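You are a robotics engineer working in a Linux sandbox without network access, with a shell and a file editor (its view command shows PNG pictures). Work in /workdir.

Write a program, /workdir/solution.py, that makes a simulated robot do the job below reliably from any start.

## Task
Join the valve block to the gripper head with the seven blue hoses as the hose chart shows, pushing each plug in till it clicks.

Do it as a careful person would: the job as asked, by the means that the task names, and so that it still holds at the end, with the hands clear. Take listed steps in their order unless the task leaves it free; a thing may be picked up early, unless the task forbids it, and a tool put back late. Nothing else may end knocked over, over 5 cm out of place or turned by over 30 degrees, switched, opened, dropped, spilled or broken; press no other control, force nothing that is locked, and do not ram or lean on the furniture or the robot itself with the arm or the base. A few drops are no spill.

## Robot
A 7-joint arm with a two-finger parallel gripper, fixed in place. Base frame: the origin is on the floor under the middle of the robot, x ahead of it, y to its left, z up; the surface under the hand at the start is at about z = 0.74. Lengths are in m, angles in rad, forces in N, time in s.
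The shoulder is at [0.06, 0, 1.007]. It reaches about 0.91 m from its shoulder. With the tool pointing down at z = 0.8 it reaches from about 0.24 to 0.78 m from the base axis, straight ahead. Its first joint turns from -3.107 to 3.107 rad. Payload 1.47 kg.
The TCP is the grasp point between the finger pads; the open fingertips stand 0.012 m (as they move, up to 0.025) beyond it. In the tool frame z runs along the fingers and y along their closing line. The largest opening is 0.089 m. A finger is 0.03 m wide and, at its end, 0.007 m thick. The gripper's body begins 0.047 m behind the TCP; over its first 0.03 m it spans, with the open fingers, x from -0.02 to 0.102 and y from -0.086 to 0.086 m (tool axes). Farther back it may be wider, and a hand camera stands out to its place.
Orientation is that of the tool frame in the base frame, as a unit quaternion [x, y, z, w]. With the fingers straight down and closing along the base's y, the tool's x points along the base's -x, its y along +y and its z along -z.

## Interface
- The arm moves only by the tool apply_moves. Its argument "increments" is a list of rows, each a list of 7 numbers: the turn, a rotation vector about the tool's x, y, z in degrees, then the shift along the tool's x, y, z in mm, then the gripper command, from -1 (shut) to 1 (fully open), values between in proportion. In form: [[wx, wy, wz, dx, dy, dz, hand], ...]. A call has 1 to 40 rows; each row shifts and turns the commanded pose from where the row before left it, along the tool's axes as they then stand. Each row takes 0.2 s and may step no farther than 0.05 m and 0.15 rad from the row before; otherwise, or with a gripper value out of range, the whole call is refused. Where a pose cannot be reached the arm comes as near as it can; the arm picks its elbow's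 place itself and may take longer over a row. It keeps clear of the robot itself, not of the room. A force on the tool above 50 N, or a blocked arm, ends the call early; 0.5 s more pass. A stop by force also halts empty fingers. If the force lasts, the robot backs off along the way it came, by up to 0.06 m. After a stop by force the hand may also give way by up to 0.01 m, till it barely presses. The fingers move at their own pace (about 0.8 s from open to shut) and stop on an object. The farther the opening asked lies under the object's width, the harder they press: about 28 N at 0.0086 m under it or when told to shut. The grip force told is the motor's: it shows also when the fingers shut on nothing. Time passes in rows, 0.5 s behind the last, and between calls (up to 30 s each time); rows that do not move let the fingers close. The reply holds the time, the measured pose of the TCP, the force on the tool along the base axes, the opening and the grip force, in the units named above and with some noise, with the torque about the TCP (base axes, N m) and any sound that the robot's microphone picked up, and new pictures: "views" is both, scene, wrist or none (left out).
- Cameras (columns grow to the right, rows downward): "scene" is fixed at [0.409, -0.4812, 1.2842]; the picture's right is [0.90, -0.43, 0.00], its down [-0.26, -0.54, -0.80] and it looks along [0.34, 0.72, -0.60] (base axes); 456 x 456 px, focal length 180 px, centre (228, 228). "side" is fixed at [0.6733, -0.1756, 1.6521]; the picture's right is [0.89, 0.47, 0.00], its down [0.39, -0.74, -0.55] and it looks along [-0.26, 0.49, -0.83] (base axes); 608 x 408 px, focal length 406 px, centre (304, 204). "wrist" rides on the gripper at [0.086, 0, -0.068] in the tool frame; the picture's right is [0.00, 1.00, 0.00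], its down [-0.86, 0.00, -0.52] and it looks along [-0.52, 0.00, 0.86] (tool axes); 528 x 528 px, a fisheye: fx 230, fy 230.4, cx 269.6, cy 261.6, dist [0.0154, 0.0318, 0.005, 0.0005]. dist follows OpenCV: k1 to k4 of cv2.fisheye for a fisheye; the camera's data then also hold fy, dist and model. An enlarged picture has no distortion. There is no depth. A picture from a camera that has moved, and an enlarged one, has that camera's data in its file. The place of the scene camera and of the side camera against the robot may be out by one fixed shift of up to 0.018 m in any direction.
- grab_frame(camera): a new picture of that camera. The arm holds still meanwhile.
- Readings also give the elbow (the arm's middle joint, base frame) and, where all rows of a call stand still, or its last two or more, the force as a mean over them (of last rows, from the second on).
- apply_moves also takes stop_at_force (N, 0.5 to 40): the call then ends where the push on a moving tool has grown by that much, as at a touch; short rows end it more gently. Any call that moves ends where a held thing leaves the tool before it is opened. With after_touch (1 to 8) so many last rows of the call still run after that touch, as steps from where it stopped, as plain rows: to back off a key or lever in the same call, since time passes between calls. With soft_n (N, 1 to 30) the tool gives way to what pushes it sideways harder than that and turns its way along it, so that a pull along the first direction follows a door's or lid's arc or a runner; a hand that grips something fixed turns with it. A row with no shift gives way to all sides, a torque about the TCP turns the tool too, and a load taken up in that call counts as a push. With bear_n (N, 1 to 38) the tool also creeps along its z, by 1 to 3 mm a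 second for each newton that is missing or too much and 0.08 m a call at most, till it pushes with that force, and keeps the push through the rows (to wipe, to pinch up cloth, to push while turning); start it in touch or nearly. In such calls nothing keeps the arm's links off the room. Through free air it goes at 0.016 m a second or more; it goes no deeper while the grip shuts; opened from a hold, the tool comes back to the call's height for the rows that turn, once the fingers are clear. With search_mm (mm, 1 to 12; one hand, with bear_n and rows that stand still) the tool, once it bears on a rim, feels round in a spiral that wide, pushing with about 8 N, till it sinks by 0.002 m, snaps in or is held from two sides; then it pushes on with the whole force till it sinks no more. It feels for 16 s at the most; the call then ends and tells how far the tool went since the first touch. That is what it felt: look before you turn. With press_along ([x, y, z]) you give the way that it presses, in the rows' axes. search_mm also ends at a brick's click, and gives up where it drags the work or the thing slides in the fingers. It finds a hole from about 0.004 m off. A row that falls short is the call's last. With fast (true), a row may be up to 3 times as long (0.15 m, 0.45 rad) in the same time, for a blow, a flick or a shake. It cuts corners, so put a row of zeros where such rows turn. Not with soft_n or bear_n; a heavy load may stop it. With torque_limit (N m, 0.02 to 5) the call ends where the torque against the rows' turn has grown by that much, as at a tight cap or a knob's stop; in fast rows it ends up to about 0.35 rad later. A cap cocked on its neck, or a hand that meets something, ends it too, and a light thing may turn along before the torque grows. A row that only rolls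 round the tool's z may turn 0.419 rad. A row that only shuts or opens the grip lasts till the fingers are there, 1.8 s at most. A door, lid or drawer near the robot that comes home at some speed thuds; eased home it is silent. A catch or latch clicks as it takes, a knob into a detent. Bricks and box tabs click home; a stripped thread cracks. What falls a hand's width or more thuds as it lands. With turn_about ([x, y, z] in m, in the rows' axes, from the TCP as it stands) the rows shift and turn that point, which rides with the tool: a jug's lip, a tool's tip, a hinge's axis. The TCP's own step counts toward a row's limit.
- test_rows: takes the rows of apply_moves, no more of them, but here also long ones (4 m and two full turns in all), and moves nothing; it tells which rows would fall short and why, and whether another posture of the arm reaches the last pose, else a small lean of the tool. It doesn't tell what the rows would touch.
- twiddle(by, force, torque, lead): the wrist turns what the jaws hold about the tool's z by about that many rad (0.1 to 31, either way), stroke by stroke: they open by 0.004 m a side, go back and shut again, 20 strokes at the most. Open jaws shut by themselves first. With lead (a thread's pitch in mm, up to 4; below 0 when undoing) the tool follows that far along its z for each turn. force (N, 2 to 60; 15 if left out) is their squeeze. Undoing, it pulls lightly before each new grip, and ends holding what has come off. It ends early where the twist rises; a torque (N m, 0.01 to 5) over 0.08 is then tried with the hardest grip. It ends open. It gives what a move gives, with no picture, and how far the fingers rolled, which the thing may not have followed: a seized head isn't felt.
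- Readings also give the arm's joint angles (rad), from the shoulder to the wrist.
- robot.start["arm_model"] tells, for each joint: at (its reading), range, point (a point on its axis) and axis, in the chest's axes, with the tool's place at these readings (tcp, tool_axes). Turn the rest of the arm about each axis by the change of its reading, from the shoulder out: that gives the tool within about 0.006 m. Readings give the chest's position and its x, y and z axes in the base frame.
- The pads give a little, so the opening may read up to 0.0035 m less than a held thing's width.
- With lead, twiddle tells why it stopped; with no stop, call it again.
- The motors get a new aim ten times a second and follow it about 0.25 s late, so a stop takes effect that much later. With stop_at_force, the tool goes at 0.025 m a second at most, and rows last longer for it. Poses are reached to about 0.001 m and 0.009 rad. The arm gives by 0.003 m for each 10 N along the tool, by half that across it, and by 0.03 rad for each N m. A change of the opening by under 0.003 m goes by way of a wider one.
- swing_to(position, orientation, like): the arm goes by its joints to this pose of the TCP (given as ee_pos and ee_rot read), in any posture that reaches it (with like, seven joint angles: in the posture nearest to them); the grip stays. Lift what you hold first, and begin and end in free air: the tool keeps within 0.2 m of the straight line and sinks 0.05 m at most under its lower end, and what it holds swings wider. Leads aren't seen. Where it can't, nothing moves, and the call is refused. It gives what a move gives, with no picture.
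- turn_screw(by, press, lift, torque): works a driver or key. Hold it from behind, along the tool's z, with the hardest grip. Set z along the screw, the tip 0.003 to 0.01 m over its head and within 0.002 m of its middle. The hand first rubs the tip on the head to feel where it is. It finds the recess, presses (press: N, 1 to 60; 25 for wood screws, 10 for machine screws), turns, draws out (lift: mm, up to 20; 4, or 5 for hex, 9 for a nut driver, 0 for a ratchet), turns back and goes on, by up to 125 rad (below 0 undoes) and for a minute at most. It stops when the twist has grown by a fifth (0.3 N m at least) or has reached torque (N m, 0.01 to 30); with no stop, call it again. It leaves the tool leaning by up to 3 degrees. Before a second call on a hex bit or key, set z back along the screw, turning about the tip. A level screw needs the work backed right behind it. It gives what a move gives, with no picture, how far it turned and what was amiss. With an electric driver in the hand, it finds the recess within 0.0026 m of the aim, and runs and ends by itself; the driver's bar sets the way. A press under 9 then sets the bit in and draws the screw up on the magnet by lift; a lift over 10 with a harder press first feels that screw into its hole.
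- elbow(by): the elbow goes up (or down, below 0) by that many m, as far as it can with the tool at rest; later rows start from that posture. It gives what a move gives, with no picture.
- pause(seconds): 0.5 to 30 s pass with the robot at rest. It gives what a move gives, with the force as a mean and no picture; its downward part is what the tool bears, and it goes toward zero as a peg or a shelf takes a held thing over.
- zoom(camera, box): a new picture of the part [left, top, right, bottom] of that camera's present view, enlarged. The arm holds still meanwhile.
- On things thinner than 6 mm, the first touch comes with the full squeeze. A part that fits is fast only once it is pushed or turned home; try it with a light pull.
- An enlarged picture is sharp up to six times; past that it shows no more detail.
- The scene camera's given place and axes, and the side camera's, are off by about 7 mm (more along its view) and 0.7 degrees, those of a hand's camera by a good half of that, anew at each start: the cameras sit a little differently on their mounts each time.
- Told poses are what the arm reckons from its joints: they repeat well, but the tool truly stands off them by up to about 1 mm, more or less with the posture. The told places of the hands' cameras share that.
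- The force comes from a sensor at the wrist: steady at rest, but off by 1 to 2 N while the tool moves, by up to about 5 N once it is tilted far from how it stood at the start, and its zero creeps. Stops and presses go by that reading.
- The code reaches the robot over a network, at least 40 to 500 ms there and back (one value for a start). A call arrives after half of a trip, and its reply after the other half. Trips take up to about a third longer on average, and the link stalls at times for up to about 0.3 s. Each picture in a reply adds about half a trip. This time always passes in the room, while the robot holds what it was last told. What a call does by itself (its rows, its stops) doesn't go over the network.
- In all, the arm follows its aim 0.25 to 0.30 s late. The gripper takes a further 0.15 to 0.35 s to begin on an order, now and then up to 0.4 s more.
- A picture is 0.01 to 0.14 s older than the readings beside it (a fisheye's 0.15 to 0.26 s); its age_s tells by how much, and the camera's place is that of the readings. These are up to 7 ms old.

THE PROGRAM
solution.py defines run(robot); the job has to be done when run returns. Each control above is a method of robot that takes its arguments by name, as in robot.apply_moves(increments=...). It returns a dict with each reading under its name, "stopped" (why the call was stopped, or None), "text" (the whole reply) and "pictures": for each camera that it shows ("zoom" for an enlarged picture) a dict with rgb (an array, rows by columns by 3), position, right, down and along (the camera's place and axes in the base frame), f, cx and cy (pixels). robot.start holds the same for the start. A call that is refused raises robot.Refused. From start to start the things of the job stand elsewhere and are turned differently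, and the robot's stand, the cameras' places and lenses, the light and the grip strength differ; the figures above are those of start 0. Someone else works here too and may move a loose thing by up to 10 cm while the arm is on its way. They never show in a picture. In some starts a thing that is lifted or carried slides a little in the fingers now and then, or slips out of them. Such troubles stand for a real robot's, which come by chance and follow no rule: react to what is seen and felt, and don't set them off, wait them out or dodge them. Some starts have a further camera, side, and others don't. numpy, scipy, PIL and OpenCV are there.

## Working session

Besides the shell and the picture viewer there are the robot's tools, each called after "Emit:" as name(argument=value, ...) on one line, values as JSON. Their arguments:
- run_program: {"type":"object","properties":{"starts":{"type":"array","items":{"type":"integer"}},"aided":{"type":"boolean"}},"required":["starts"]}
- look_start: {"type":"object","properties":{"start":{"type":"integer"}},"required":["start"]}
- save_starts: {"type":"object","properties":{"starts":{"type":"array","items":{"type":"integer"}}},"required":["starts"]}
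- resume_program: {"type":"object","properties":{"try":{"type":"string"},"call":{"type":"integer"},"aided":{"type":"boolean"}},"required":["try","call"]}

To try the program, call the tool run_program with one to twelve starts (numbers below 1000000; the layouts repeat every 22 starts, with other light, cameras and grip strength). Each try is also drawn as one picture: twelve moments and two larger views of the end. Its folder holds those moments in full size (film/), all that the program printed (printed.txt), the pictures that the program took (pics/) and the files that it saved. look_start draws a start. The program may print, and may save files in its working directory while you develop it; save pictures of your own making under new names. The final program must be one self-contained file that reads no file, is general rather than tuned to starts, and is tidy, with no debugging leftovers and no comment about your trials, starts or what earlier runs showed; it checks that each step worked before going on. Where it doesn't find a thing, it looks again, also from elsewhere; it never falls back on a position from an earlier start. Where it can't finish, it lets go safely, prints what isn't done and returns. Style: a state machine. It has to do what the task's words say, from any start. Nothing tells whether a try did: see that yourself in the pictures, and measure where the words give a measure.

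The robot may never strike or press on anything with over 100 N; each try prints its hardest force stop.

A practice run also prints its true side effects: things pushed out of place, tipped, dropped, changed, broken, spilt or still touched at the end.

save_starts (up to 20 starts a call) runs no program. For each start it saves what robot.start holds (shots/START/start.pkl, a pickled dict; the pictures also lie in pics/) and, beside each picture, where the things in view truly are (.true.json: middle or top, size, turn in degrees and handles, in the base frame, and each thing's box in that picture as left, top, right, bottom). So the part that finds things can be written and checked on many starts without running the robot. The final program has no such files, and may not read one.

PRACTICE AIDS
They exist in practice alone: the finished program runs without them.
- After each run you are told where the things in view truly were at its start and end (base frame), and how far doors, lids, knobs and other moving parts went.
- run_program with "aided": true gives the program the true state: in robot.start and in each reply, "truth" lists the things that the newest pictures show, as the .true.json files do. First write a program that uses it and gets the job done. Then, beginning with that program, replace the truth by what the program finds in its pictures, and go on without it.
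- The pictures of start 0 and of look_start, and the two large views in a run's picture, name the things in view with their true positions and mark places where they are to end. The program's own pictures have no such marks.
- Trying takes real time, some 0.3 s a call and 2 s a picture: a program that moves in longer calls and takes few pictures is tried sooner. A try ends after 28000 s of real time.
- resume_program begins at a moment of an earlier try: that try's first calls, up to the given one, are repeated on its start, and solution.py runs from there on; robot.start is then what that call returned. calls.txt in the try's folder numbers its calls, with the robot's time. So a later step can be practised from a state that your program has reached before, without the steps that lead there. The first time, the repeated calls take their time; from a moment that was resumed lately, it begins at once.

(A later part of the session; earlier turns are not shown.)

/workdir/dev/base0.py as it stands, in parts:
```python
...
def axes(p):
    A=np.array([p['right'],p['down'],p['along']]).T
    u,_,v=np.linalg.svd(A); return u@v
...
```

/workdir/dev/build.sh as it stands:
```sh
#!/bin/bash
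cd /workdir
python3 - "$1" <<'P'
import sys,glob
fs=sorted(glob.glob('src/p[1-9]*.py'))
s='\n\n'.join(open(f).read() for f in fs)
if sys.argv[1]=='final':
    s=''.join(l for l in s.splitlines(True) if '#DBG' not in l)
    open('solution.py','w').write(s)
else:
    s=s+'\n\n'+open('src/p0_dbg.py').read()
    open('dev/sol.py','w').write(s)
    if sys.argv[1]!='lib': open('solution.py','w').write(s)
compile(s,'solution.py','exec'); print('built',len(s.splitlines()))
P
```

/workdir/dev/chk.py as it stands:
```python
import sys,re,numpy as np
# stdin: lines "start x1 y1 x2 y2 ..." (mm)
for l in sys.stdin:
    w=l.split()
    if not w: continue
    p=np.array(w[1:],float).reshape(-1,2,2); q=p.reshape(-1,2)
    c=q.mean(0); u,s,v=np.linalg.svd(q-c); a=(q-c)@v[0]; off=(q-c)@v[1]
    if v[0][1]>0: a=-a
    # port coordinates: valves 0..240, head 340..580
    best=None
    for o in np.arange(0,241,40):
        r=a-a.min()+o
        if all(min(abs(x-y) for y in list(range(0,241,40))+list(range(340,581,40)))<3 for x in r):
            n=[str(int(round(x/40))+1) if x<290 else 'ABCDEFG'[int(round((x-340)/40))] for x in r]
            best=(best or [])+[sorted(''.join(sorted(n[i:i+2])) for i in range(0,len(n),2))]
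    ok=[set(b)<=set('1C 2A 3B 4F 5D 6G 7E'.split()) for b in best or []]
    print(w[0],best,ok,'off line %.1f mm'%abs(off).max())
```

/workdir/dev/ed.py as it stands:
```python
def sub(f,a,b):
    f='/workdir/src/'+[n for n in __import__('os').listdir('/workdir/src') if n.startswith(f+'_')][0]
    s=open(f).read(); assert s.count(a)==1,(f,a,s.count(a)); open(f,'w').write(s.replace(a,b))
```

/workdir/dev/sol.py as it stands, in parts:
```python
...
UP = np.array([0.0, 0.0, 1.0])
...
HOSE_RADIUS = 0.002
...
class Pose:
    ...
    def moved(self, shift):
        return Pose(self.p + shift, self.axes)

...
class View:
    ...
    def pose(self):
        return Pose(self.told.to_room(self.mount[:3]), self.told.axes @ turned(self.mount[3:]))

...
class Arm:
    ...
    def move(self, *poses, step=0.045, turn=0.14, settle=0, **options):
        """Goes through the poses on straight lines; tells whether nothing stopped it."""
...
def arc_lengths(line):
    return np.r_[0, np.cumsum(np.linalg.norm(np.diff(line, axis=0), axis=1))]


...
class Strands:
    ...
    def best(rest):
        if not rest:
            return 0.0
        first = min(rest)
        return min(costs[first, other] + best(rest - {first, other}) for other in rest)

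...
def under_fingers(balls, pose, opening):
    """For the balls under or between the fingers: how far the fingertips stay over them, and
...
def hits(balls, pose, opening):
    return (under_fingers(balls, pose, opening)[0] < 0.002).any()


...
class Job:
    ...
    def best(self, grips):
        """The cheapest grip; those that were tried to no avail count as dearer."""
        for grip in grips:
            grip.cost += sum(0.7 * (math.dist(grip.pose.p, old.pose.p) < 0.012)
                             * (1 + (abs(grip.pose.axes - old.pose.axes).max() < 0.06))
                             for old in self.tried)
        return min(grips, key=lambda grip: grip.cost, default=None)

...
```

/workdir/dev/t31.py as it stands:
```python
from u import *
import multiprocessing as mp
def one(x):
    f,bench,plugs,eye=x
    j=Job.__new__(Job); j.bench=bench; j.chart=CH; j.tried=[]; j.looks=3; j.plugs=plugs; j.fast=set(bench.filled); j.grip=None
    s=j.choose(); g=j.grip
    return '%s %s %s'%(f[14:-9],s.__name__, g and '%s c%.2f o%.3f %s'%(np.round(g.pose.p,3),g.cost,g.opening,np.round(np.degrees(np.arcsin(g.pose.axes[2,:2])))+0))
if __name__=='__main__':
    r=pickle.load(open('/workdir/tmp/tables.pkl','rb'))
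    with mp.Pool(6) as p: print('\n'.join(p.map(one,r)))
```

```bash
cd /workdir/dev && python3 - <<'E'
from ed import sub
sub('p6','''def hits(balls, pose, opening):
    return (under_fingers(balls, pose, opening)[0] < 0.002).any()
''','''def hits(balls, pose, opening):
    """Whether the fingertips, or the fingers' thicker part above them, come down on a ball."""
    return ((under_fingers(balls, pose, opening)[0] < 0.002).any()
            or (under_fingers(balls, pose.moved(-0.008 * pose.axes[:, 2]), opening + 0.006)[0] < 0).any())
''')
sub('p9','''    def best(self, grips):
        """The cheapest grip; those that were tried to no avail count as dearer."""
        for grip in grips:
            grip.cost += sum(0.7 * (math.dist(grip.pose.p, old.pose.p) < 0.012)
                             * (1 + (abs(grip.pose.axes - old.pose.axes).max() < 0.06))
                             for old in self.tried)
        return min(grips, key=lambda grip: grip.cost, default=None)
''','''    def best(self, grips):
        return cheapest(grips, self.tried)
''')
sub('p9','''        return min((grip for grip in grips if grip.pose.axes[:, 0] @ ahead > 0.7),
                   key=lambda grip: grip.cost, default=None)
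''','''        return cheapest([grip for grip in grips if grip.pose.axes[:, 0] @ ahead > 0.7], self.tried[:-1])
''')
sub('p6','''def plug_grips(bench''','''def cheapest(grips, tried):
    """The cheapest grip, or None; those like one that was tried to no avail count as dearer."""
    for grip in grips:
        grip.cost += sum(0.7 * (1 + (abs(grip.pose.axes - old.pose.axes).max() < 0.06))
                         for old in tried if grip.near(old))
    return min(grips, key=lambda grip: grip.cost, default=None)


def plug_grips(bench''')
sub('p6','''    width: float = 0.0            # of what comes between the fingers
''','''    width: float = 0.0            # of what comes between the fingers

    def near(self, other):
        return math.dist(self.pose.p, other.pose.p) < 0.012
''')
sub('p9','''        arm.grip(grip.opening)
        arm.move(grip.pose.moved(0.018 * UP), stop''','''        if self.tried and grip.near(self.tried[-1]):
            self.tried.pop()
        self.tried.append(grip)
        arm.grip(grip.opening)
        arm.move(grip.pose.moved(0.018 * UP), stop''')
E
cd ..; dev/build.sh lib; cd dev; OMP_NUM_THREADS=1 OPENBLAS_NUM_THREADS=1 python3 t31.py > ../tmp/ch_new.txt; diff <(grep -o '02._start.*' ../tmp/ch_old.txt) <(grep -o '02._start.*' ../tmp/ch_new.txt) | grep '^[<>]'
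```

```text
built 2123
< 027_start993/d058 take [ 0.32  -0.302  0.768] c0.05 o0.020 [7. 0.]
< 027_start993/d064 take [ 0.32  -0.301  0.768] c0.05 o0.020 [7. 0.]
< 027_start993/d071 take [ 0.368 -0.347  0.768] c0.05 o0.020 [7. 0.]
> 027_start993/d058 take [ 0.317 -0.301  0.77 ] c1.24 o0.020 [ 7. -7.]
> 027_start993/d064 take [ 0.317 -0.301  0.77 ] c1.22 o0.020 [ 7. -7.]
> 027_start993/d071 take [ 0.371 -0.347  0.77 ] c1.23 o0.020 [7. 7.]
< 027_start994/d053 take [ 0.014 -0.599  0.768] c-0.04 o0.026 [7. 0.]
> 027_start994/d053 take [ 0.014 -0.599  0.768] c0.06 o0.020 [7. 0.]
< 029_start2005/d064 shift_by_plug [ 0.319 -0.326  0.766] c0.40 o0.020 [0. 0.]
< 029_start2005/d067 take [ 0.322 -0.303  0.768] c0.06 o0.020 [7. 0.]
< 029_start2005/d070 take [ 0.322 -0.302  0.768] c0.05 o0.020 [7. 0.]
< 029_start2005/d073 take [ 0.322 -0.302  0.768] c0.05 o0.020 [7. 0.]
< 029_start2005/d076 take [ 0.322 -0.302  0.768] c0.05 o0.020 [7. 0.]
< 029_start2005/d079 take [ 0.322 -0.302  0.768] c0.06 o0.020 [7. 0.]
< 029_start2005/d082 take [ 0.321 -0.301  0.768] c0.05 o0.020 [7. 0.]
< 029_start2005/d085 take [ 0.321 -0.301  0.768] c0.05 o0.020 [7. 0.]
< 029_start2005/d088 take [ 0.321 -0.301  0.768] c0.05 o0.020 [7. 0.]
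> 029_start2005/d064 shift_by_plug [ 0.318 -0.34   0.766] c0.50 o0.018 [0. 0.]
> 029_start2005/d067 take [ 0.319 -0.302  0.77 ] c1.25 o0.020 [ 7. -7.]
> 029_start2005/d070 take [ 0.319 -0.301  0.77 ] c1.23 o0.020 [ 7. -7.]
> 029_start2005/d073 take [ 0.319 -0.302  0.77 ] c1.24 o0.020 [ 7. -7.]
> 029_start2005/d076 take [ 0.319 -0.301  0.77 ] c1.24 o0.020 [ 7. -7.]
> 029_start2005/d079 take [ 0.319 -0.301  0.77 ] c1.25 o0.020 [ 7. -7.]
> 029_start2005/d082 take [ 0.318 -0.3    0.77 ] c1.23 o0.020 [ 7. -7.]
> 029_start2005/d085 take [ 0.319 -0.301  0.77 ] c1.24 o0.020 [ 7. -7.]
> 029_start2005/d088 take [ 0.319 -0.301  0.77 ] c1.24 o0.020 [ 7. -7.]
```

```bash
cd /workdir/dev && cp ../src/p6_grips.py ../tmp/p6_before.py && grep -n "\.hose = \|hose=" ../src/*.py | head; python3 - <<'E'
from ed import sub
sub('p6','''        points = np.vstack(lines + [handled.hose[arc_lengths(handled.hose) > 0.35]])
''','''        lines.append(handled.hose[arc_lengths(handled.hose) > 0.35])
        points = np.vstack(lines)
        # Where two hoses cross, one lies on the other.
        owners = np.repeat(np.arange(len(lines)), [len(line) for line in lines])
        pairs = cKDTree(points).query_pairs(0.0035, output_type="ndarray")
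        points[np.unique(pairs[owners[pairs[:, 0]] != owners[pairs[:, 1]]]), 2] += 1.5 * HOSE_RADIUS
''')
E
cd ..; dev/build.sh lib; cd dev; OMP_NUM_THREADS=1 OPENBLAS_NUM_THREADS=1 python3 t31.py > ../tmp/ch_new2.txt; diff <(grep -o '02._start.*' ../tmp/ch_new.txt) <(grep -o '02._start.*' ../tmp/ch_new2.txt) | grep '^[<>]'
```

```text
../src/p5_hoses.py:224:        plug.hose = raised_over_plugs(table, lines.get((a, b), lines.get((a, a), stub)), plugs)
../src/p5_hoses.py:238:            plug.mate = Plug(hose[0] - PLUG_TAIL * way, yaw_of(way), hose=hose, mate=plug,
built 2128
< 027_start997/d040 shift_by_plug [ 0.303 -0.283  0.769] c1.15 o0.026 [ 0. -7.]
> 027_start997/d040 shift_by_plug [ 0.305 -0.33   0.769] c1.23 o0.012 [ 0. 13.]
< 027_start999/d048 shift_by_plug [0.294 0.3   0.769] c0.54 o0.026 [0. 7.]
> 027_start999/d048 shift_by_plug [0.303 0.265 0.769] c1.18 o0.012 [  0. -13.]
< 029_start2005/d019 shift_by_plug [0.491 0.174 0.769] c0.54 o0.026 [ 0. -7.]
< 029_start2005/d022 shift_by_plug [0.491 0.174 0.769] c0.54 o0.026 [ 0. -7.]
< 029_start2005/d025 shift_by_plug [0.491 0.174 0.769] c0.54 o0.026 [ 0. -7.]
< 029_start2005/d028 shift_by_plug [0.491 0.174 0.769] c0.54 o0.026 [ 0. -7.]
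> 029_start2005/d019 shift_by_hose [0.493 0.133 0.765] c1.33 o0.010 [0. 0.]
> 029_start2005/d022 shift_by_hose [0.494 0.133 0.765] c1.33 o0.010 [0. 0.]
> 029_start2005/d025 shift_by_plug [0.484 0.209 0.769] c1.10 o0.018 [0. 0.]
> 029_start2005/d028 shift_by_plug [0.493 0.174 0.77 ] c1.58 o0.020 [  0. -13.]
< 029_start2005/d109 finish NoneWANT 5 [-0.2848  0.0788  0.007 ] 29.7313
> 029_start2005/d109 finish NoneWANT C [-0.0026  0.2493  0.007 ] 19.8171
```

```bash
cd /workdir; rm -rf runs/01[0-8]_*/pics runs/00*/pics; dev/build.sh dev
```

```text
built 2128
```

Emit:
run_program(starts=[2005,2011,2012,2013,2014,2015,2016,2017,2018,2019,2020,2021])

```text
start 2005: the program ran to its end; ended at 804 s after 643 calls; force stops 0; side effects: none; picture: runs/030_start2005/film.png
truly, at the start (base frame, m): blue air hose middle [0.322, -0.124, 0.743]; hose plug middle [0.325, 0.149, 0.747], turned -1.0 degrees; hose plug middle [0.318, -0.398, 0.747], turned 179.0 degrees; blue air hose middle [0.344, 0.006, 0.743]; hose plug middle [0.344, 0.28, 0.747], turned 0.0 degrees; hose plug middle [0.344, -0.267, 0.747], turned 180.0 degrees; blue air hose middle [0.383, -0.06, 0.743]; hose plug middle [0.394, 0.213, 0.747], turned -3.0 degrees; hose plug middle [0.369, -0.333, 0.747], turned 177.0 degrees; blue air hose middle [0.358, 0.029, 0.745]; hose plug middle [0.302, 0.296, 0.747], turned 12.0 degrees; hose plug middle [0.403, -0.24, 0.747], turned -171.0 degrees; blue air hose middle [0.518, 0.081, 0.743]; hose plug middle [0.448, 0.343, 0.747], turned 15.0 degrees; hose plug middle [0.565, -0.185, 0.747], turned -163.0 degrees; blue air hose middle [0.484, 0.072, 0.744]
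truly, at the end (base frame, m): blue air hose middle [0.453, -0.064, 0.763]; hose plug middle [0.568, 0.105, 0.788], turned -90.0 degrees; hose plug middle [0.568, -0.195, 0.788], turned -91.0 degrees; blue air hose middle [0.465, -0.113, 0.768]; hose plug middle [0.568, 0.065, 0.788], turned -90.0 degrees; hose plug middle [0.568, -0.315, 0.788], turned -91.0 degrees; blue air hose middle [0.443, -0.115, 0.76]; hose plug middle [0.568, 0.025, 0.788], turned -90.0 degrees; hose plug middle [0.568, -0.235, 0.788], turned -91.0 degrees; blue air hose middle [0.457, 0.014, 0.762]; hose plug middle [0.568, 0.185, 0.788], turned -90.0 degrees; hose plug middle [0.568, -0.115, 0.788], turned -90.0 degrees; blue air hose middle [0.486, 0.056, 0.761]; hose plug middle [0.568, 0.265, 0.788], turned -90.0 degrees; hose plug middle [0.568, -0.155, 0.788], turned -90.0 degrees; blue air hose middle [0.447, 0.075, 0.759]
Chart: 1-C, 2-A, 3-B, 4-F, 5-D, 6-G, 7-E
All seven hoses are joined as the chart shows; every plug held a light pull.

start 2011: the program ran to its end; ended at 730 s after 538 calls; force stops 0; side effects: none; picture: runs/030_start2011/film.png
truly, at the start (base frame, m): blue air hose middle [0.271, 0.221, 0.743]; hose plug middle [0.077, 0.414, 0.747], turned 45.0 degrees; hose plug middle [0.464, 0.027, 0.747], turned -135.0 degrees; blue air hose middle [0.224, 0.317, 0.743]; hose plug middle [0.008, 0.485, 0.747], turned 52.0 degrees; hose plug middle [0.438, 0.146, 0.747], turned -128.0 degrees; blue air hose middle [0.341, 0.261, 0.743]; hose plug middle [0.155, 0.461, 0.747], turned 43.0 degrees; hose plug middle [0.526, 0.059, 0.747], turned -137.0 degrees; blue air hose middle [0.306, 0.525, 0.743]; hose plug middle [0.106, 0.712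, 0.747], turned 47.0 degrees; hose plug middle [0.505, 0.336, 0.747], turned -133.0 degrees; blue air hose middle [0.291, 0.393, 0.743]; hose plug middle [0.095, 0.584, 0.747], turned 46.0 degrees; hose plug middle [0.49, 0.207, 0.747], turned -134.0 degrees; blue air hose middle [0.225, 0.447, 0.744]
truly, at the end (base frame, m): blue air hose middle [0.366, 0.345, 0.765]; hose plug middle [0.328, 0.547, 0.788], turned -45.0 degrees; hose plug middle [0.54, 0.335, 0.788], turned -44.0 degrees; blue air hose middle [0.41, 0.317, 0.769]; hose plug middle [0.356, 0.519, 0.788], turned -45.0 degrees; hose plug middle [0.625, 0.25, 0.788], turned -45.0 degrees; blue air hose middle [0.397, 0.3, 0.761]; hose plug middle [0.384, 0.49, 0.788], turned -45.0 degrees; hose plug middle [0.568, 0.306, 0.788], turned -45.0 degrees; blue air hose middle [0.305, 0.454, 0.76]; hose plug middle [0.214, 0.66, 0.788], turned -45.0 degrees; hose plug middle [0.511, 0.363, 0.788], turned -45.0 degrees; blue air hose middle [0.386, 0.367, 0.769]; hose plug middle [0.299, 0.575, 0.788], turned -45.0 degrees; hose plug middle [0.596, 0.278, 0.788], turned -45.0 degrees; blue air hose middle [0.264, 0.438, 0.76]
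Chart: 1-C, 2-A, 3-B, 4-F, 5-D, 6-G, 7-E
All seven hoses are joined as the chart shows; every plug held a light pull.

start 2012: the program ran to its end; ended at 830 s after 602 calls; force stops 0; side effects: none; picture: runs/030_start2012/film.png
truly, at the start (base frame, m): blue air hose middle [0.309, 0.315, 0.743]; hose plug middle [0.296, 0.588, 0.747], turned 3.0 degrees; hose plug middle [0.32, 0.042, 0.747], turned -177.0 degrees; blue air hose middle [0.362, 0.333, 0.743]; hose plug middle [0.362, 0.607, 0.747], turned 0.0 degrees; hose plug middle [0.36, 0.06, 0.747], turned 180.0 degrees; blue air hose middle [0.457, 0.177, 0.745]; hose plug middle [0.384, 0.44, 0.747], turned 14.0 degrees; hose plug middle [0.516, -0.09, 0.747], turned -166.0 degrees; blue air hose middle [0.408, 0.28, 0.743]; hose plug middle [0.402, 0.55, 0.747], turned 13.0 degrees; hose plug middle [0.419, 0.009, 0.747], turned -169.0 degrees; blue air hose middle [0.442, 0.197, 0.743]; hose plug middle [0.446, 0.466, 0.747], turned 13.0 degrees; hose plug middle [0.443, -0.072, 0.747], turned -170.0 degrees; blue air hose middle [0.47, 0.267, 0.745]
truly, at the end (base frame, m): blue air hose middle [0.464, 0.175, 0.769]; hose plug middle [0.568, 0.365, 0.788], turned -90.0 degrees; hose plug middle [0.568, -0.015, 0.788], turned -90.0 degrees; blue air hose middle [0.479, 0.355, 0.773]; hose plug middle [0.568, 0.565, 0.788], turned -90.0 degrees; hose plug middle [0.568, 0.145, 0.788], turned -90.0 degrees; blue air hose middle [0.441, 0.19, 0.759]; hose plug middle [0.568, 0.325, 0.788], turned -90.0 degrees; hose plug middle [0.568, 0.065, 0.788], turned -90.0 degrees; blue air hose middle [0.446, 0.252, 0.761]; hose plug middle [0.568, 0.405, 0.788], turned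 -90.0 degrees; hose plug middle [0.568, 0.105, 0.788], turned -90.0 degrees; blue air hose middle [0.481, 0.236, 0.768]; hose plug middle [0.568, 0.445, 0.788], turned -90.0 degrees; hose plug middle [0.568, 0.025, 0.788], turned -90.0 degrees; blue air hose middle [0.449, 0.338, 0.76]
Chart: 1-C, 2-A, 3-B, 4-F, 5-D, 6-G, 7-E
All seven hoses are joined as the chart shows; every plug held a light pull.

start 2013: the program ran to its end; ended at 858 s after 645 calls; force stops 0; side effects: none; picture: runs/030_start2013/film.png
truly, at the start (base frame, m): blue air hose middle [0.399, -0.064, 0.743]; hose plug middle [0.394, 0.209, 0.747], turned 1.0 degrees; hose plug middle [0.403, -0.338, 0.747], turned -179.0 degrees; blue air hose middle [0.455, 0.019, 0.743]; hose plug middle [0.458, 0.292, 0.747], turned -1.0 degrees; hose plug middle [0.45, -0.255, 0.747], turned 179.0 degrees; blue air hose middle [0.592, -0.193, 0.744]; hose plug middle [0.633, 0.077, 0.747], turned -6.0 degrees; hose plug middle [0.544, -0.461, 0.747], turned 171.0 degrees; blue air hose middle [0.508, 0.015, 0.743]; hose plug middle [0.505, 0.289, 0.747], turned 0.0 degrees; hose plug middle [0.512, -0.258, 0.747], turned -177.0 degrees; blue air hose middle [0.499, -0.081, 0.743]; hose plug middle [0.493, 0.192, 0.747], turned 1.0 degrees; hose plug middle [0.504, -0.354, 0.747], turned -178.0 degrees; blue air hose middle [0.65, -0.014, 0.743]
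truly, at the end (base frame, m): blue air hose middle [0.543, -0.171, 0.759]; hose plug middle [0.668, -0.025, 0.788], turned -90.0 degrees; hose plug middle [0.668, -0.285, 0.788], turned -90.0 degrees; blue air hose middle [0.564, -0.173, 0.768]; hose plug middle [0.668, 0.015, 0.788], turned -90.0 degrees; hose plug middle [0.668, -0.365, 0.788], turned -91.0 degrees; blue air hose middle [0.56, -0.115, 0.758]; hose plug middle [0.668, 0.055, 0.788], turned -90.0 degrees; hose plug middle [0.668, -0.245, 0.788], turned -90.0 degrees; blue air hose middle [0.58, 0.002, 0.764]; hose plug middle [0.668, 0.215, 0.788], turned -90.0 degrees; hose plug middle [0.668, -0.205, 0.788], turned -91.0 degrees; blue air hose middle [0.58, -0.114, 0.772]; hose plug middle [0.668, 0.095, 0.788], turned -90.0 degrees; hose plug middle [0.668, -0.325, 0.788], turned -90.0 degrees; blue air hose middle [0.564, 0.011, 0.759]
Chart: 1-C, 2-A, 3-B, 4-F, 5-D, 6-G, 7-E
All seven hoses are joined as the chart shows; every plug held a light pull.

start 2014: the program ran to its end; ended at 1045 s after 782 calls; force stops 0; side effects: none; picture: runs/030_start2014/film.png
truly, at the start (base frame, m): blue air hose middle [0.281, 0.244, 0.743]; hose plug middle [0.094, 0.444, 0.747], turned 43.0 degrees; hose plug middle [0.466, 0.042, 0.747], turned -137.0 degrees; blue air hose middle [0.228, 0.356, 0.743]; hose plug middle [0.037, 0.552, 0.747], turned 44.0 degrees; hose plug middle [0.418, 0.159, 0.747], turned -136.0 degrees; blue air hose middle [0.363, 0.267, 0.743]; hose plug middle [0.158, 0.448, 0.747], turned 48.0 degrees; hose plug middle [0.566, 0.084, 0.747], turned -132.0 degrees; blue air hose middle [0.272, 0.411, 0.743]; hose plug middle [0.09, 0.615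, 0.747], turned 42.0 degrees; hose plug middle [0.453, 0.205, 0.747], turned -138.0 degrees; blue air hose middle [0.467, 0.368, 0.743]; hose plug middle [0.293, 0.578, 0.747], turned 46.0 degrees; hose plug middle [0.648, 0.164, 0.747], turned -140.0 degrees; blue air hose middle [0.371, 0.465, 0.744]
truly, at the end (base frame, m): blue air hose middle [0.385, 0.308, 0.76]; hose plug middle [0.384, 0.49, 0.788], turned -45.0 degrees; hose plug middle [0.568, 0.306, 0.788], turned -45.0 degrees; blue air hose middle [0.387, 0.359, 0.773]; hose plug middle [0.3, 0.575, 0.788], turned -45.0 degrees; hose plug middle [0.596, 0.278, 0.788], turned -45.0 degrees; blue air hose middle [0.41, 0.325, 0.772]; hose plug middle [0.356, 0.519, 0.788], turned -45.0 degrees; hose plug middle [0.625, 0.25, 0.788], turned -44.0 degrees; blue air hose middle [0.293, 0.408, 0.761]; hose plug middle [0.271, 0.603, 0.788], turned -45.0 degrees; hose plug middle [0.483, 0.391, 0.788], turned -45.0 degrees; blue air hose middle [0.351, 0.354, 0.757]; hose plug middle [0.328, 0.547, 0.788], turned -45.0 degrees; hose plug middle [0.54, 0.335, 0.788], turned -45.0 degrees; blue air hose middle [0.287, 0.441, 0.759]
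Chart: 1-C, 2-A, 3-B, 4-F, 5-D, 6-G, 7-E
All seven hoses are joined as the chart shows; every plug held a light pull.

start 2015: the program ran to its end; ended at 1001 s after 601 calls; force stops 0; side effects: none; picture: runs/030_start2015/film.png
truly, at the start (base frame, m): blue air hose middle [0.328, 0.175, 0.743]; hose plug middle [0.129, 0.363, 0.747], turned 46.0 degrees; hose plug middle [0.525, -0.014, 0.747], turned -134.0 degrees; blue air hose middle [0.295, 0.35, 0.743]; hose plug middle [0.141, 0.576, 0.747], turned 34.0 degrees; hose plug middle [0.445, 0.121, 0.747], turned -148.0 degrees; blue air hose middle [0.31, 0.257, 0.743]; hose plug middle [0.097, 0.43, 0.747], turned 51.0 degrees; hose plug middle [0.521, 0.083, 0.747], turned -129.0 degrees; blue air hose middle [0.332, 0.388, 0.743]; hose plug middle [0.169, 0.606, 0.747], turned 40.0 degrees; hose plug middle [0.496, 0.169, 0.747], turned -143.0 degrees; blue air hose middle [0.442, 0.389, 0.744]; hose plug middle [0.254, 0.587, 0.747], turned 44.0 degrees; hose plug middle [0.619, 0.181, 0.747], turned -138.0 degrees; blue air hose middle [0.428, 0.309, 0.744]
truly, at the end (base frame, m): blue air hose middle [0.458, 0.235, 0.761]; hose plug middle [0.455, 0.42, 0.788], turned -45.0 degrees; hose plug middle [0.639, 0.236, 0.788], turned -44.0 degrees; blue air hose middle [0.371, 0.379, 0.773]; hose plug middle [0.285, 0.589, 0.788], turned -45.0 degrees; hose plug middle [0.582, 0.292, 0.788], turned -45.0 degrees; blue air hose middle [0.418, 0.284, 0.761]; hose plug middle [0.398, 0.476, 0.788], turned -45.0 degrees; hose plug middle [0.611, 0.264, 0.788], turned -45.0 degrees; blue air hose middle [0.362, 0.341, 0.76]; hose plug middle [0.342, 0.533, 0.788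], turned -45.0 degrees; hose plug middle [0.554, 0.32, 0.788], turned -45.0 degrees; blue air hose middle [0.333, 0.376, 0.758]; hose plug middle [0.314, 0.561, 0.788], turned -45.0 degrees; hose plug middle [0.526, 0.349, 0.788], turned -45.0 degrees; blue air hose middle [0.457, 0.295, 0.766]
Chart: 1-C, 2-A, 3-B, 4-F, 5-D, 6-G, 7-E
All seven hoses are joined as the chart shows; every plug held a light pull.

start 2016: the program ran to its end; ended at 736 s after 538 calls; force stops 0; side effects: none; picture: runs/030_start2016/film.png
truly, at the start (base frame, m): blue air hose middle [0.419, -0.081, 0.743]; hose plug middle [0.42, 0.192, 0.747], turned 0.0 degrees; hose plug middle [0.417, -0.355, 0.747], turned 180.0 degrees; blue air hose middle [0.45, 0.059, 0.743]; hose plug middle [0.457, 0.332, 0.747], turned -2.0 degrees; hose plug middle [0.441, -0.214, 0.747], turned 178.0 degrees; blue air hose middle [0.48, -0.112, 0.743]; hose plug middle [0.475, 0.161, 0.747], turned 1.0 degrees; hose plug middle [0.484, -0.386, 0.747], turned -179.0 degrees; blue air hose middle [0.512, 0.039, 0.743]; hose plug middle [0.508, 0.313, 0.747], turned 1.0 degrees; hose plug middle [0.515, -0.234, 0.747], turned -179.0 degrees; blue air hose middle [0.539, -0.057, 0.743]; hose plug middle [0.539, 0.216, 0.747], turned 0.0 degrees; hose plug middle [0.538, -0.331, 0.747], turned -179.0 degrees; blue air hose middle [0.607, 0.006, 0.743]
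truly, at the end (base frame, m): blue air hose middle [0.54, -0.109, 0.762]; hose plug middle [0.668, 0.025, 0.788], turned -90.0 degrees; hose plug middle [0.668, -0.235, 0.788], turned -90.0 degrees; blue air hose middle [0.546, 0.037, 0.763]; hose plug middle [0.668, 0.185, 0.788], turned -90.0 degrees; hose plug middle [0.668, -0.115, 0.788], turned -90.0 degrees; blue air hose middle [0.565, -0.124, 0.765]; hose plug middle [0.668, 0.065, 0.788], turned -90.0 degrees; hose plug middle [0.668, -0.315, 0.788], turned -90.0 degrees; blue air hose middle [0.58, 0.056, 0.769]; hose plug middle [0.668, 0.265, 0.788], turned -90.0 degrees; hose plug middle [0.668, -0.155, 0.788], turned -91.0 degrees; blue air hose middle [0.55, -0.058, 0.758]; hose plug middle [0.668, 0.105, 0.788], turned -90.0 degrees; hose plug middle [0.668, -0.195, 0.788], turned -91.0 degrees; blue air hose middle [0.549, 0.079, 0.758]
Chart: 1-C, 2-A, 3-B, 4-F, 5-D, 6-G, 7-E
All seven hoses are joined as the chart shows; every plug held a light pull.

start 2017: the program ran to its end; ended at 850 s after 562 calls; force stops 0; side effects: none; picture: runs/030_start2017/film.png
truly, at the start (base frame, m): blue air hose middle [0.396, 0.219, 0.743]; hose plug middle [0.187, 0.395, 0.747], turned 51.0 degrees; hose plug middle [0.604, 0.041, 0.747], turned -130.0 degrees; blue air hose middle [0.311, 0.275, 0.743]; hose plug middle [0.128, 0.478, 0.747], turned 42.0 degrees; hose plug middle [0.492, 0.07, 0.747], turned -138.0 degrees; blue air hose middle [0.416, 0.288, 0.743]; hose plug middle [0.208, 0.467, 0.747], turned 49.0 degrees; hose plug middle [0.622, 0.109, 0.747], turned -131.0 degrees; blue air hose middle [0.274, 0.449, 0.744]; hose plug middle [0.079, 0.638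, 0.747], turned 50.0 degrees; hose plug middle [0.471, 0.262, 0.747], turned -129.0 degrees; blue air hose middle [0.345, 0.394, 0.743]; hose plug middle [0.131, 0.564, 0.747], turned 49.0 degrees; hose plug middle [0.546, 0.211, 0.747], turned -130.0 degrees; blue air hose middle [0.354, 0.494, 0.743]
truly, at the end (base frame, m): blue air hose middle [0.487, 0.311, 0.768]; hose plug middle [0.427, 0.519, 0.788], turned -45.0 degrees; hose plug middle [0.695, 0.25, 0.788], turned -46.0 degrees; blue air hose middle [0.481, 0.31, 0.764]; hose plug middle [0.455, 0.49, 0.788], turned -45.0 degrees; hose plug middle [0.639, 0.306, 0.788], turned -45.0 degrees; blue air hose middle [0.427, 0.348, 0.759]; hose plug middle [0.398, 0.547, 0.788], turned -45.0 degrees; hose plug middle [0.611, 0.335, 0.788], turned -45.0 degrees; blue air hose middle [0.361, 0.414, 0.76]; hose plug middle [0.342, 0.603, 0.788], turned -45.0 degrees; hose plug middle [0.554, 0.391, 0.788], turned -45.0 degrees; blue air hose middle [0.455, 0.361, 0.772]; hose plug middle [0.37, 0.575, 0.788], turned -45.0 degrees; hose plug middle [0.667, 0.278, 0.788], turned -46.0 degrees; blue air hose middle [0.374, 0.454, 0.761]
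Chart: 1-C, 2-A, 3-B, 4-F, 5-D, 6-G, 7-E
All seven hoses are joined as the chart shows; every plug held a light pull.

start 2018: the program ran to its end; ended at 1022 s after 781 calls; force stops 0; side effects: none; picture: runs/030_start2018/film.png
truly, at the start (base frame, m): blue air hose middle [0.349, 0.166, 0.743]; hose plug middle [0.161, 0.364, 0.747], turned 43.0 degrees; hose plug middle [0.536, -0.034, 0.747], turned -137.0 degrees; blue air hose middle [0.312, 0.238, 0.743]; hose plug middle [0.119, 0.432, 0.747], turned 45.0 degrees; hose plug middle [0.504, 0.043, 0.747], turned -135.0 degrees; blue air hose middle [0.472, 0.156, 0.743]; hose plug middle [0.264, 0.334, 0.747], turned 49.0 degrees; hose plug middle [0.678, -0.024, 0.747], turned -131.0 degrees; blue air hose middle [0.427, 0.321, 0.743]; hose plug middle [0.279, 0.549, 0.747], turned 43.0 degrees; hose plug middle [0.57, 0.088, 0.747], turned -147.0 degrees; blue air hose middle [0.541, 0.266, 0.744]; hose plug middle [0.374, 0.479, 0.747], turned 47.0 degrees; hose plug middle [0.694, 0.039, 0.747], turned -143.0 degrees; blue air hose middle [0.452, 0.389, 0.745]
truly, at the end (base frame, m): blue air hose middle [0.472, 0.241, 0.765]; hose plug middle [0.434, 0.441, 0.788], turned -45.0 degrees; hose plug middle [0.646, 0.229, 0.788], turned -45.0 degrees; blue air hose middle [0.517, 0.209, 0.769]; hose plug middle [0.462, 0.412, 0.788], turned -45.0 degrees; hose plug middle [0.731, 0.144, 0.788], turned -46.0 degrees; blue air hose middle [0.5, 0.195, 0.76]; hose plug middle [0.49, 0.384, 0.788], turned -45.0 degrees; hose plug middle [0.674, 0.2, 0.788], turned -45.0 degrees; blue air hose middle [0.403, 0.348, 0.768]; hose plug middle [0.321, 0.554, 0.788],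 turned -45.0 degrees; hose plug middle [0.618, 0.257, 0.788], turned -45.0 degrees; blue air hose middle [0.49, 0.259, 0.764]; hose plug middle [0.406, 0.469, 0.788], turned -45.0 degrees; hose plug middle [0.702, 0.172, 0.788], turned -46.0 degrees; blue air hose middle [0.407, 0.321, 0.759]
Chart: 1-C, 2-A, 3-B, 4-F, 5-D, 6-G, 7-E
Trying anew: the fingers met something
Trying anew: the fingers met something
Trying anew: the fingers met something
Trying anew: the fingers met something
Trying anew: the fingers met something
Trying anew: the fingers met something
Trying anew: the arm was stopped on its way
All seven hoses are joined as the chart shows; every plug held a light pull.

start 2019: the program ran to its end; ended at 903 s after 621 calls; force stops 0; side effects: none; picture: runs/030_start2019/film.png
truly, at the start (base frame, m): blue air hose middle [0.367, 0.206, 0.743]; hose plug middle [0.17, 0.396, 0.747], turned 46.0 degrees; hose plug middle [0.562, 0.014, 0.747], turned -134.0 degrees; blue air hose middle [0.331, 0.297, 0.743]; hose plug middle [0.135, 0.488, 0.747], turned 45.0 degrees; hose plug middle [0.525, 0.105, 0.747], turned -134.0 degrees; blue air hose middle [0.431, 0.246, 0.744]; hose plug middle [0.234, 0.436, 0.747], turned 46.0 degrees; hose plug middle [0.629, 0.059, 0.747], turned -140.0 degrees; blue air hose middle [0.407, 0.388, 0.744]; hose plug middle [0.244, 0.608, 0.747], turned 36.0 degrees; hose plug middle [0.567, 0.167, 0.747], turned -141.0 degrees; blue air hose middle [0.581, 0.29, 0.743]; hose plug middle [0.413, 0.506, 0.747], turned 38.0 degrees; hose plug middle [0.749, 0.074, 0.747], turned -142.0 degrees; blue air hose middle [0.404, 0.332, 0.744]
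truly, at the end (base frame, m): blue air hose middle [0.558, 0.231, 0.763]; hose plug middle [0.526, 0.419, 0.788], turned -45.0 degrees; hose plug middle [0.71, 0.236, 0.788], turned -45.0 degrees; blue air hose middle [0.509, 0.285, 0.762]; hose plug middle [0.469, 0.476, 0.788], turned -45.0 degrees; hose plug middle [0.681, 0.264, 0.788], turned -45.0 degrees; blue air hose middle [0.433, 0.34, 0.761]; hose plug middle [0.413, 0.533, 0.788], turned -45.0 degrees; hose plug middle [0.625, 0.32, 0.788], turned -45.0 degrees; blue air hose middle [0.444, 0.379, 0.766]; hose plug middle [0.356, 0.589, 0.788], turned -45.0 degrees; hose plug middle [0.653, 0.292, 0.788], turned -45.0 degrees; blue air hose middle [0.528, 0.292, 0.767]; hose plug middle [0.441, 0.504, 0.788], turned 135.0 degrees; hose plug middle [0.738, 0.207, 0.788], turned 135.0 degrees; blue air hose middle [0.403, 0.371, 0.759]
Chart: 1-C, 2-A, 3-B, 4-F, 5-D, 6-G, 7-E
All seven hoses are joined as the chart shows; every plug held a light pull.

start 2020: the program ran to its end; ended at 841 s after 573 calls; force stops 0; side effects: none; picture: runs/030_start2020/film.png
truly, at the start (base frame, m): blue air hose middle [0.32, -0.108, 0.743]; hose plug middle [0.314, 0.164, 0.747], turned 6.0 degrees; hose plug middle [0.31, -0.381, 0.747], turned 177.0 degrees; blue air hose middle [0.418, 0.129, 0.743]; hose plug middle [0.435, 0.402, 0.747], turned -3.0 degrees; hose plug middle [0.401, -0.144, 0.747], turned 177.0 degrees; blue air hose middle [0.382, -0.06, 0.744]; hose plug middle [0.383, 0.212, 0.747], turned 0.0 degrees; hose plug middle [0.37, -0.332, 0.747], turned 179.0 degrees; blue air hose middle [0.35, 0.025, 0.743]; hose plug middle [0.311, 0.293, 0.747], turned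 16.0 degrees; hose plug middle [0.407, -0.239, 0.747], turned -168.0 degrees; blue air hose middle [0.452, -0.077, 0.743]; hose plug middle [0.46, 0.196, 0.747], turned -2.0 degrees; hose plug middle [0.445, -0.351, 0.747], turned 178.0 degrees; blue air hose middle [0.555, 0.088, 0.743]
truly, at the end (base frame, m): blue air hose middle [0.441, -0.111, 0.76]; hose plug middle [0.568, 0.025, 0.788], turned -90.0 degrees; hose plug middle [0.568, -0.235, 0.788], turned -90.0 degrees; blue air hose middle [0.447, 0.084, 0.76]; hose plug middle [0.568, 0.225, 0.788], turned -90.0 degrees; hose plug middle [0.568, -0.075, 0.788], turned -90.0 degrees; blue air hose middle [0.464, -0.124, 0.769]; hose plug middle [0.568, 0.065, 0.788], turned -90.0 degrees; hose plug middle [0.568, -0.315, 0.788], turned -90.0 degrees; blue air hose middle [0.446, 0.036, 0.762]; hose plug middle [0.568, 0.185, 0.788], turned -90.0 degrees; hose plug middle [0.568, -0.115, 0.788], turned -90.0 degrees; blue air hose middle [0.452, -0.054, 0.759]; hose plug middle [0.568, 0.105, 0.788], turned -90.0 degrees; hose plug middle [0.568, -0.195, 0.788], turned -90.0 degrees; blue air hose middle [0.486, 0.056, 0.759]
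Chart: 1-C, 2-A, 3-B, 4-F, 5-D, 6-G, 7-E
All seven hoses are joined as the chart shows; every plug held a light pull.

start 2021: the program ran to its end; ended at 620 s after 595 calls; force stops 0; side effects: air hose b on the floor; picture: runs/030_start2021/film.png
truly, at the start (base frame, m): blue air hose middle [0.31, 0.223, 0.743]; hose plug middle [0.114, 0.414, 0.747], turned 45.0 degrees; hose plug middle [0.504, 0.03, 0.747], turned -135.0 degrees; blue air hose middle [0.204, 0.302, 0.743]; hose plug middle [0.015, 0.5, 0.747], turned 44.0 degrees; hose plug middle [0.392, 0.104, 0.747], turned -136.0 degrees; blue air hose middle [0.425, 0.219, 0.744]; hose plug middle [0.22, 0.39, 0.747], turned 35.0 degrees; hose plug middle [0.663, 0.088, 0.747], turned -123.0 degrees; blue air hose middle [0.31, 0.441, 0.746]; hose plug middle [0.156, 0.639, 0.747], turned 47.0 degrees; hose plug middle [0.272, 0.226, 0.75], turned 123.0 degrees; blue air hose middle [0.348, 0.202, 0.734]; hose plug middle [0.184, 0.219, 0.619], turned -156.0 degrees; hose plug middle [0.535, 0.051, 0.747], turned -146.0 degrees; blue air hose middle [0.31, 0.408, 0.743]
truly, at the end (base frame, m): blue air hose middle [0.38, 0.241, 0.752]; hose plug middle [0.391, 0.483, 0.788], turned -45.0 degrees; hose plug middle [0.515, 0.02, 0.747], turned -132.0 degrees; blue air hose middle [0.284, 0.308, 0.752]; hose plug middle [0.335, 0.54, 0.788], turned -45.0 degrees; hose plug middle [0.406, 0.089, 0.747], turned -131.0 degrees; blue air hose middle [0.438, 0.245, 0.752]; hose plug middle [0.42, 0.455, 0.788], turned -45.0 degrees; hose plug middle [0.64, 0.097, 0.747], turned -111.0 degrees; blue air hose middle [-0.005, 0.297, 0.018]; hose plug middle [-0.019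, 0.17, 0.053], turned -101.0 degrees; hose plug middle [0.179, 0.25, 0.007], turned -145.0 degrees; blue air hose middle [0.355, 0.377, 0.754]; hose plug middle [0.307, 0.568, 0.788], turned -45.0 degrees; hose plug middle [0.334, 0.346, 0.747], turned 21.0 degrees; blue air hose middle [0.319, 0.397, 0.751]
Chart: 1-C, 2-A, 3-B, 4-F, 5-D, 6-G, 7-E
Trying anew: the fingers met something
Trying anew: the fingers met something
Not done: no try helped any more
Ports without a fast plug: 1, A, B, C, D, E, F, G
```

```bash
cd /workdir; grep -v "DUMP\|HOSE\|CHECKP" runs/030_start2021/log.txt | sed 's/\[[- 0-9.]*\]  *\(stopped\|snap\|$\)/\1/' | cut -c1-130 | sed -n 22,95p
```

```text
   63    . 34.8000 [0.2765 0.2421 1.1624] F [-0.1 -0.2  0.2] w 0.0137 
   64    . 35.7000 [0.2764 0.242  1.1625] F [ 0.03 -0.06  0.06] w 0.0137 
   82 plugs 0 13 [(0.97, 0.74), (0.99, 0.67)]
   82 STATE choose
   82 WANT 7 [-0.0371  0.3182  0.002 ] 14.6896
   82 shift [-0.0371  0.3182  0.002 ] [('shift_by_plug', None), ('shift_by_hose', np.float64(4.23)), ('rake', None)]
   82 STATE shift_by_hose
   87    . 42.8000 [0.3057 0.2512 0.8694] F [-0.1  0.2  0.3] w 0.0164 
   88    . 44.5000 [0.3065 0.2524 0.7948] F [ 0.21  0.44 -0.34] w 0.0164 
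   91 hose offset 0.0016 0.4480
   93    . 46.0000 [0.3058 0.2524 0.7776] F [-0.2  0.3  0.7] w 0.0164 
   98    . 47.2000 [0.3064 0.2536 0.772 ] F [0.3 0.3 2. ] w 0.0164 stopped in row 1: the force on the tool changed by as much as w
   98 set down at 0.0070 [0.3 0.3 2. ]
   98 TROUBLE the fingers met something 
   98 STATE recover
   98 STATE look
  103    . 48.5000 [0.305  0.2515 0.8696] F [-0.1 -0.2 -0.1] w 0.0164 
  108    . 52.7000 [0.3561 0.21   1.162 ] F [ 0.  -0.4  0.3] w 0.0164 
  109    . 53.6000 [0.356  0.2101 1.1617] F [ 0.07 -0.13  0.17] w 0.0164 
  125 plugs 0 13 [(1.0, 0.73), (0.96, 0.75)]
  125 STATE choose
  126 WANT 7 [-0.0354  0.3181  0.002 ] 24.4472
  126 shift [-0.0354  0.3181  0.002 ] [('shift_by_plug', None), ('shift_by_hose', np.float64(4.51)), ('rake', None)]
  126 STATE shift_by_hose
  130    . 60.6000 [0.3281 0.2495 0.87  ] F [0.  0.  0.1] w 0.0164 
  131    . 62.0000 [0.3276 0.2494 0.7952] F [ 0.58  0.48 -0.38] w 0.0164 
  134 hose offset 0.0014 0.4438
  136    . 63.6000 [0.3277 0.252  0.7775] F [ 0.  -0.2  0.4] w 0.0164 
  140    . 64.8000 [0.3282 0.251  0.7717] F [ 0.4 -0.3  1.6] w 0.0164 stopped in row 1: the force on the tool changed by as much a
  140 set down at 0.0067 [ 0.4 -0.3  1.6]
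  140 TROUBLE the fingers met something 
  140 STATE recover
  140 STATE look
  143    . 66.0000 [0.3271 0.2505 0.8697] F [ 0.  -0.2  0.4] w 0.0164 
  148    . 70.3000 [0.2424 0.3228 1.1612] F [0.2 0.1 0.1] w 0.0164 
  148    . 71.1000 [0.2423 0.3228 1.1613] F [ 0.03  0.1  -0.12] w 0.0164 
  167 plugs 0 13 [(1.0, 0.73), (0.97, 0.76)]
  167 STATE choose
  167 WANT 7 [-0.0335  0.3167  0.002 ] 24.0538
  167 shift [-0.0335  0.3167  0.002 ] [('shift_by_plug', None), ('shift_by_hose', np.float64(4.65)), ('rake', None)]
  167 STATE shift_by_hose
  170    . 77.9000 [0.3408 0.2449 0.8705] F [ 0.3 -0.1  0.1] w 0.0164 
  172    . 79.3000 [0.3413 0.2449 0.7948] F [ 0.46  0.42 -0.29] w 0.0164 
  175 hose offset 0.0022 0.4276
  176    . 80.8000 [0.3416 0.2477 0.7769] F [ 0.1 -0.2  0.2] w 0.0164 
  180    . 82.2000 [0.3409 0.248  0.7684] F [-0.4  0.   2.1] w 0.0164 stopped in row 1: the force on the tool changed by as much a
  180 set down at 0.0033 [-0.4  0.   2.1]
  181    . 83.0000 [0.3408 0.2479 0.7685] F [0.  0.2 0.2] w 0.0164 
  186    . 84.5000 [0.3407 0.2478 0.7685] F [ 0.11 -0.02  0.02] w 0.0032 
  186 STATE lay_down
  186 lay down [-0.2335  0.16    0.007 ] 86.5926 0.2633
  186 lead 0.0000 8 1.0277
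  248    . 104.1000 [0.2387 0.4086 1.0129] F [ 0.  -0.1  0.1] w 0.0032 
  261    . 107.8000 [0.3572 0.2801 0.7841] F [ 0.1  0.2 -0.1] w 0.0032 
  266    . 109.2000 [0.3579 0.2805 0.7761] F [ 0.2  0.  -0.1] w 0.0032 stopped in row 1: the force on the tool changed by as much 
  269    . 110.4000 [0.3568 0.2808 0.776 ] F [ 0.37 -0.02 -0.05] w 0.0111 
  269 STATE look
  274    . 111.6000 [0.3567 0.2805 0.8706] F [0.2 0.  0. ] w 0.0111 
  278    . 114.7000 [0.3285 0.2944 1.1619] F [ 0.4 -0.1  0. ] w 0.0111 
  278    . 115.5000 [0.3284 0.2943 1.1619] F [0.1  0.07 0.07] w 0.0111 
  299 plugs 0 13 [(0.96, 0.76), (0.98, 0.67)]
  299 STATE choose
  299 WANT 7 [-0.1483  0.2137  0.007 ] 23.4590
  299 shift [-0.2708  0.3197  0.0014] [('shift_by_plug', None), ('shift_by_hose', np.float64(3.39)), ('rake', None)]
  299 STATE shift_by_hose
  303    . 123.4000 [0.0679 0.4216 0.8683] F [ 0.1  0.  -0.3] w 0.0172 
  305    . 124.9000 [0.0678 0.4215 0.7963] F [ 0.34  0.73 -0.36] w 0.0172 
  307 hose offset -0.0028 0.4256
  309    . 126.5000 [0.0702 0.4199 0.7766] F [ 0.6  0.  -0.2] w 0.0172 
  310    . 128.0000 [0.0701 0.4201 0.7682] F [ 0.  -0.1  1. ] w 0.0172 stopped in row 1: the force on the tool changed by as much 
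  310 set down at 0.0032 [ 0.  -0.1  1. ]
  312    . 128.8000 [0.0691 0.4202 0.7679] F [0.2 0.  0. ] w 0.0172 
  315    . 130.0000 [0.0692 0.4195 0.7685] F [-0.05 -0.01 -0.1 ] w 0.0027 
  315 STATE lay_down
```

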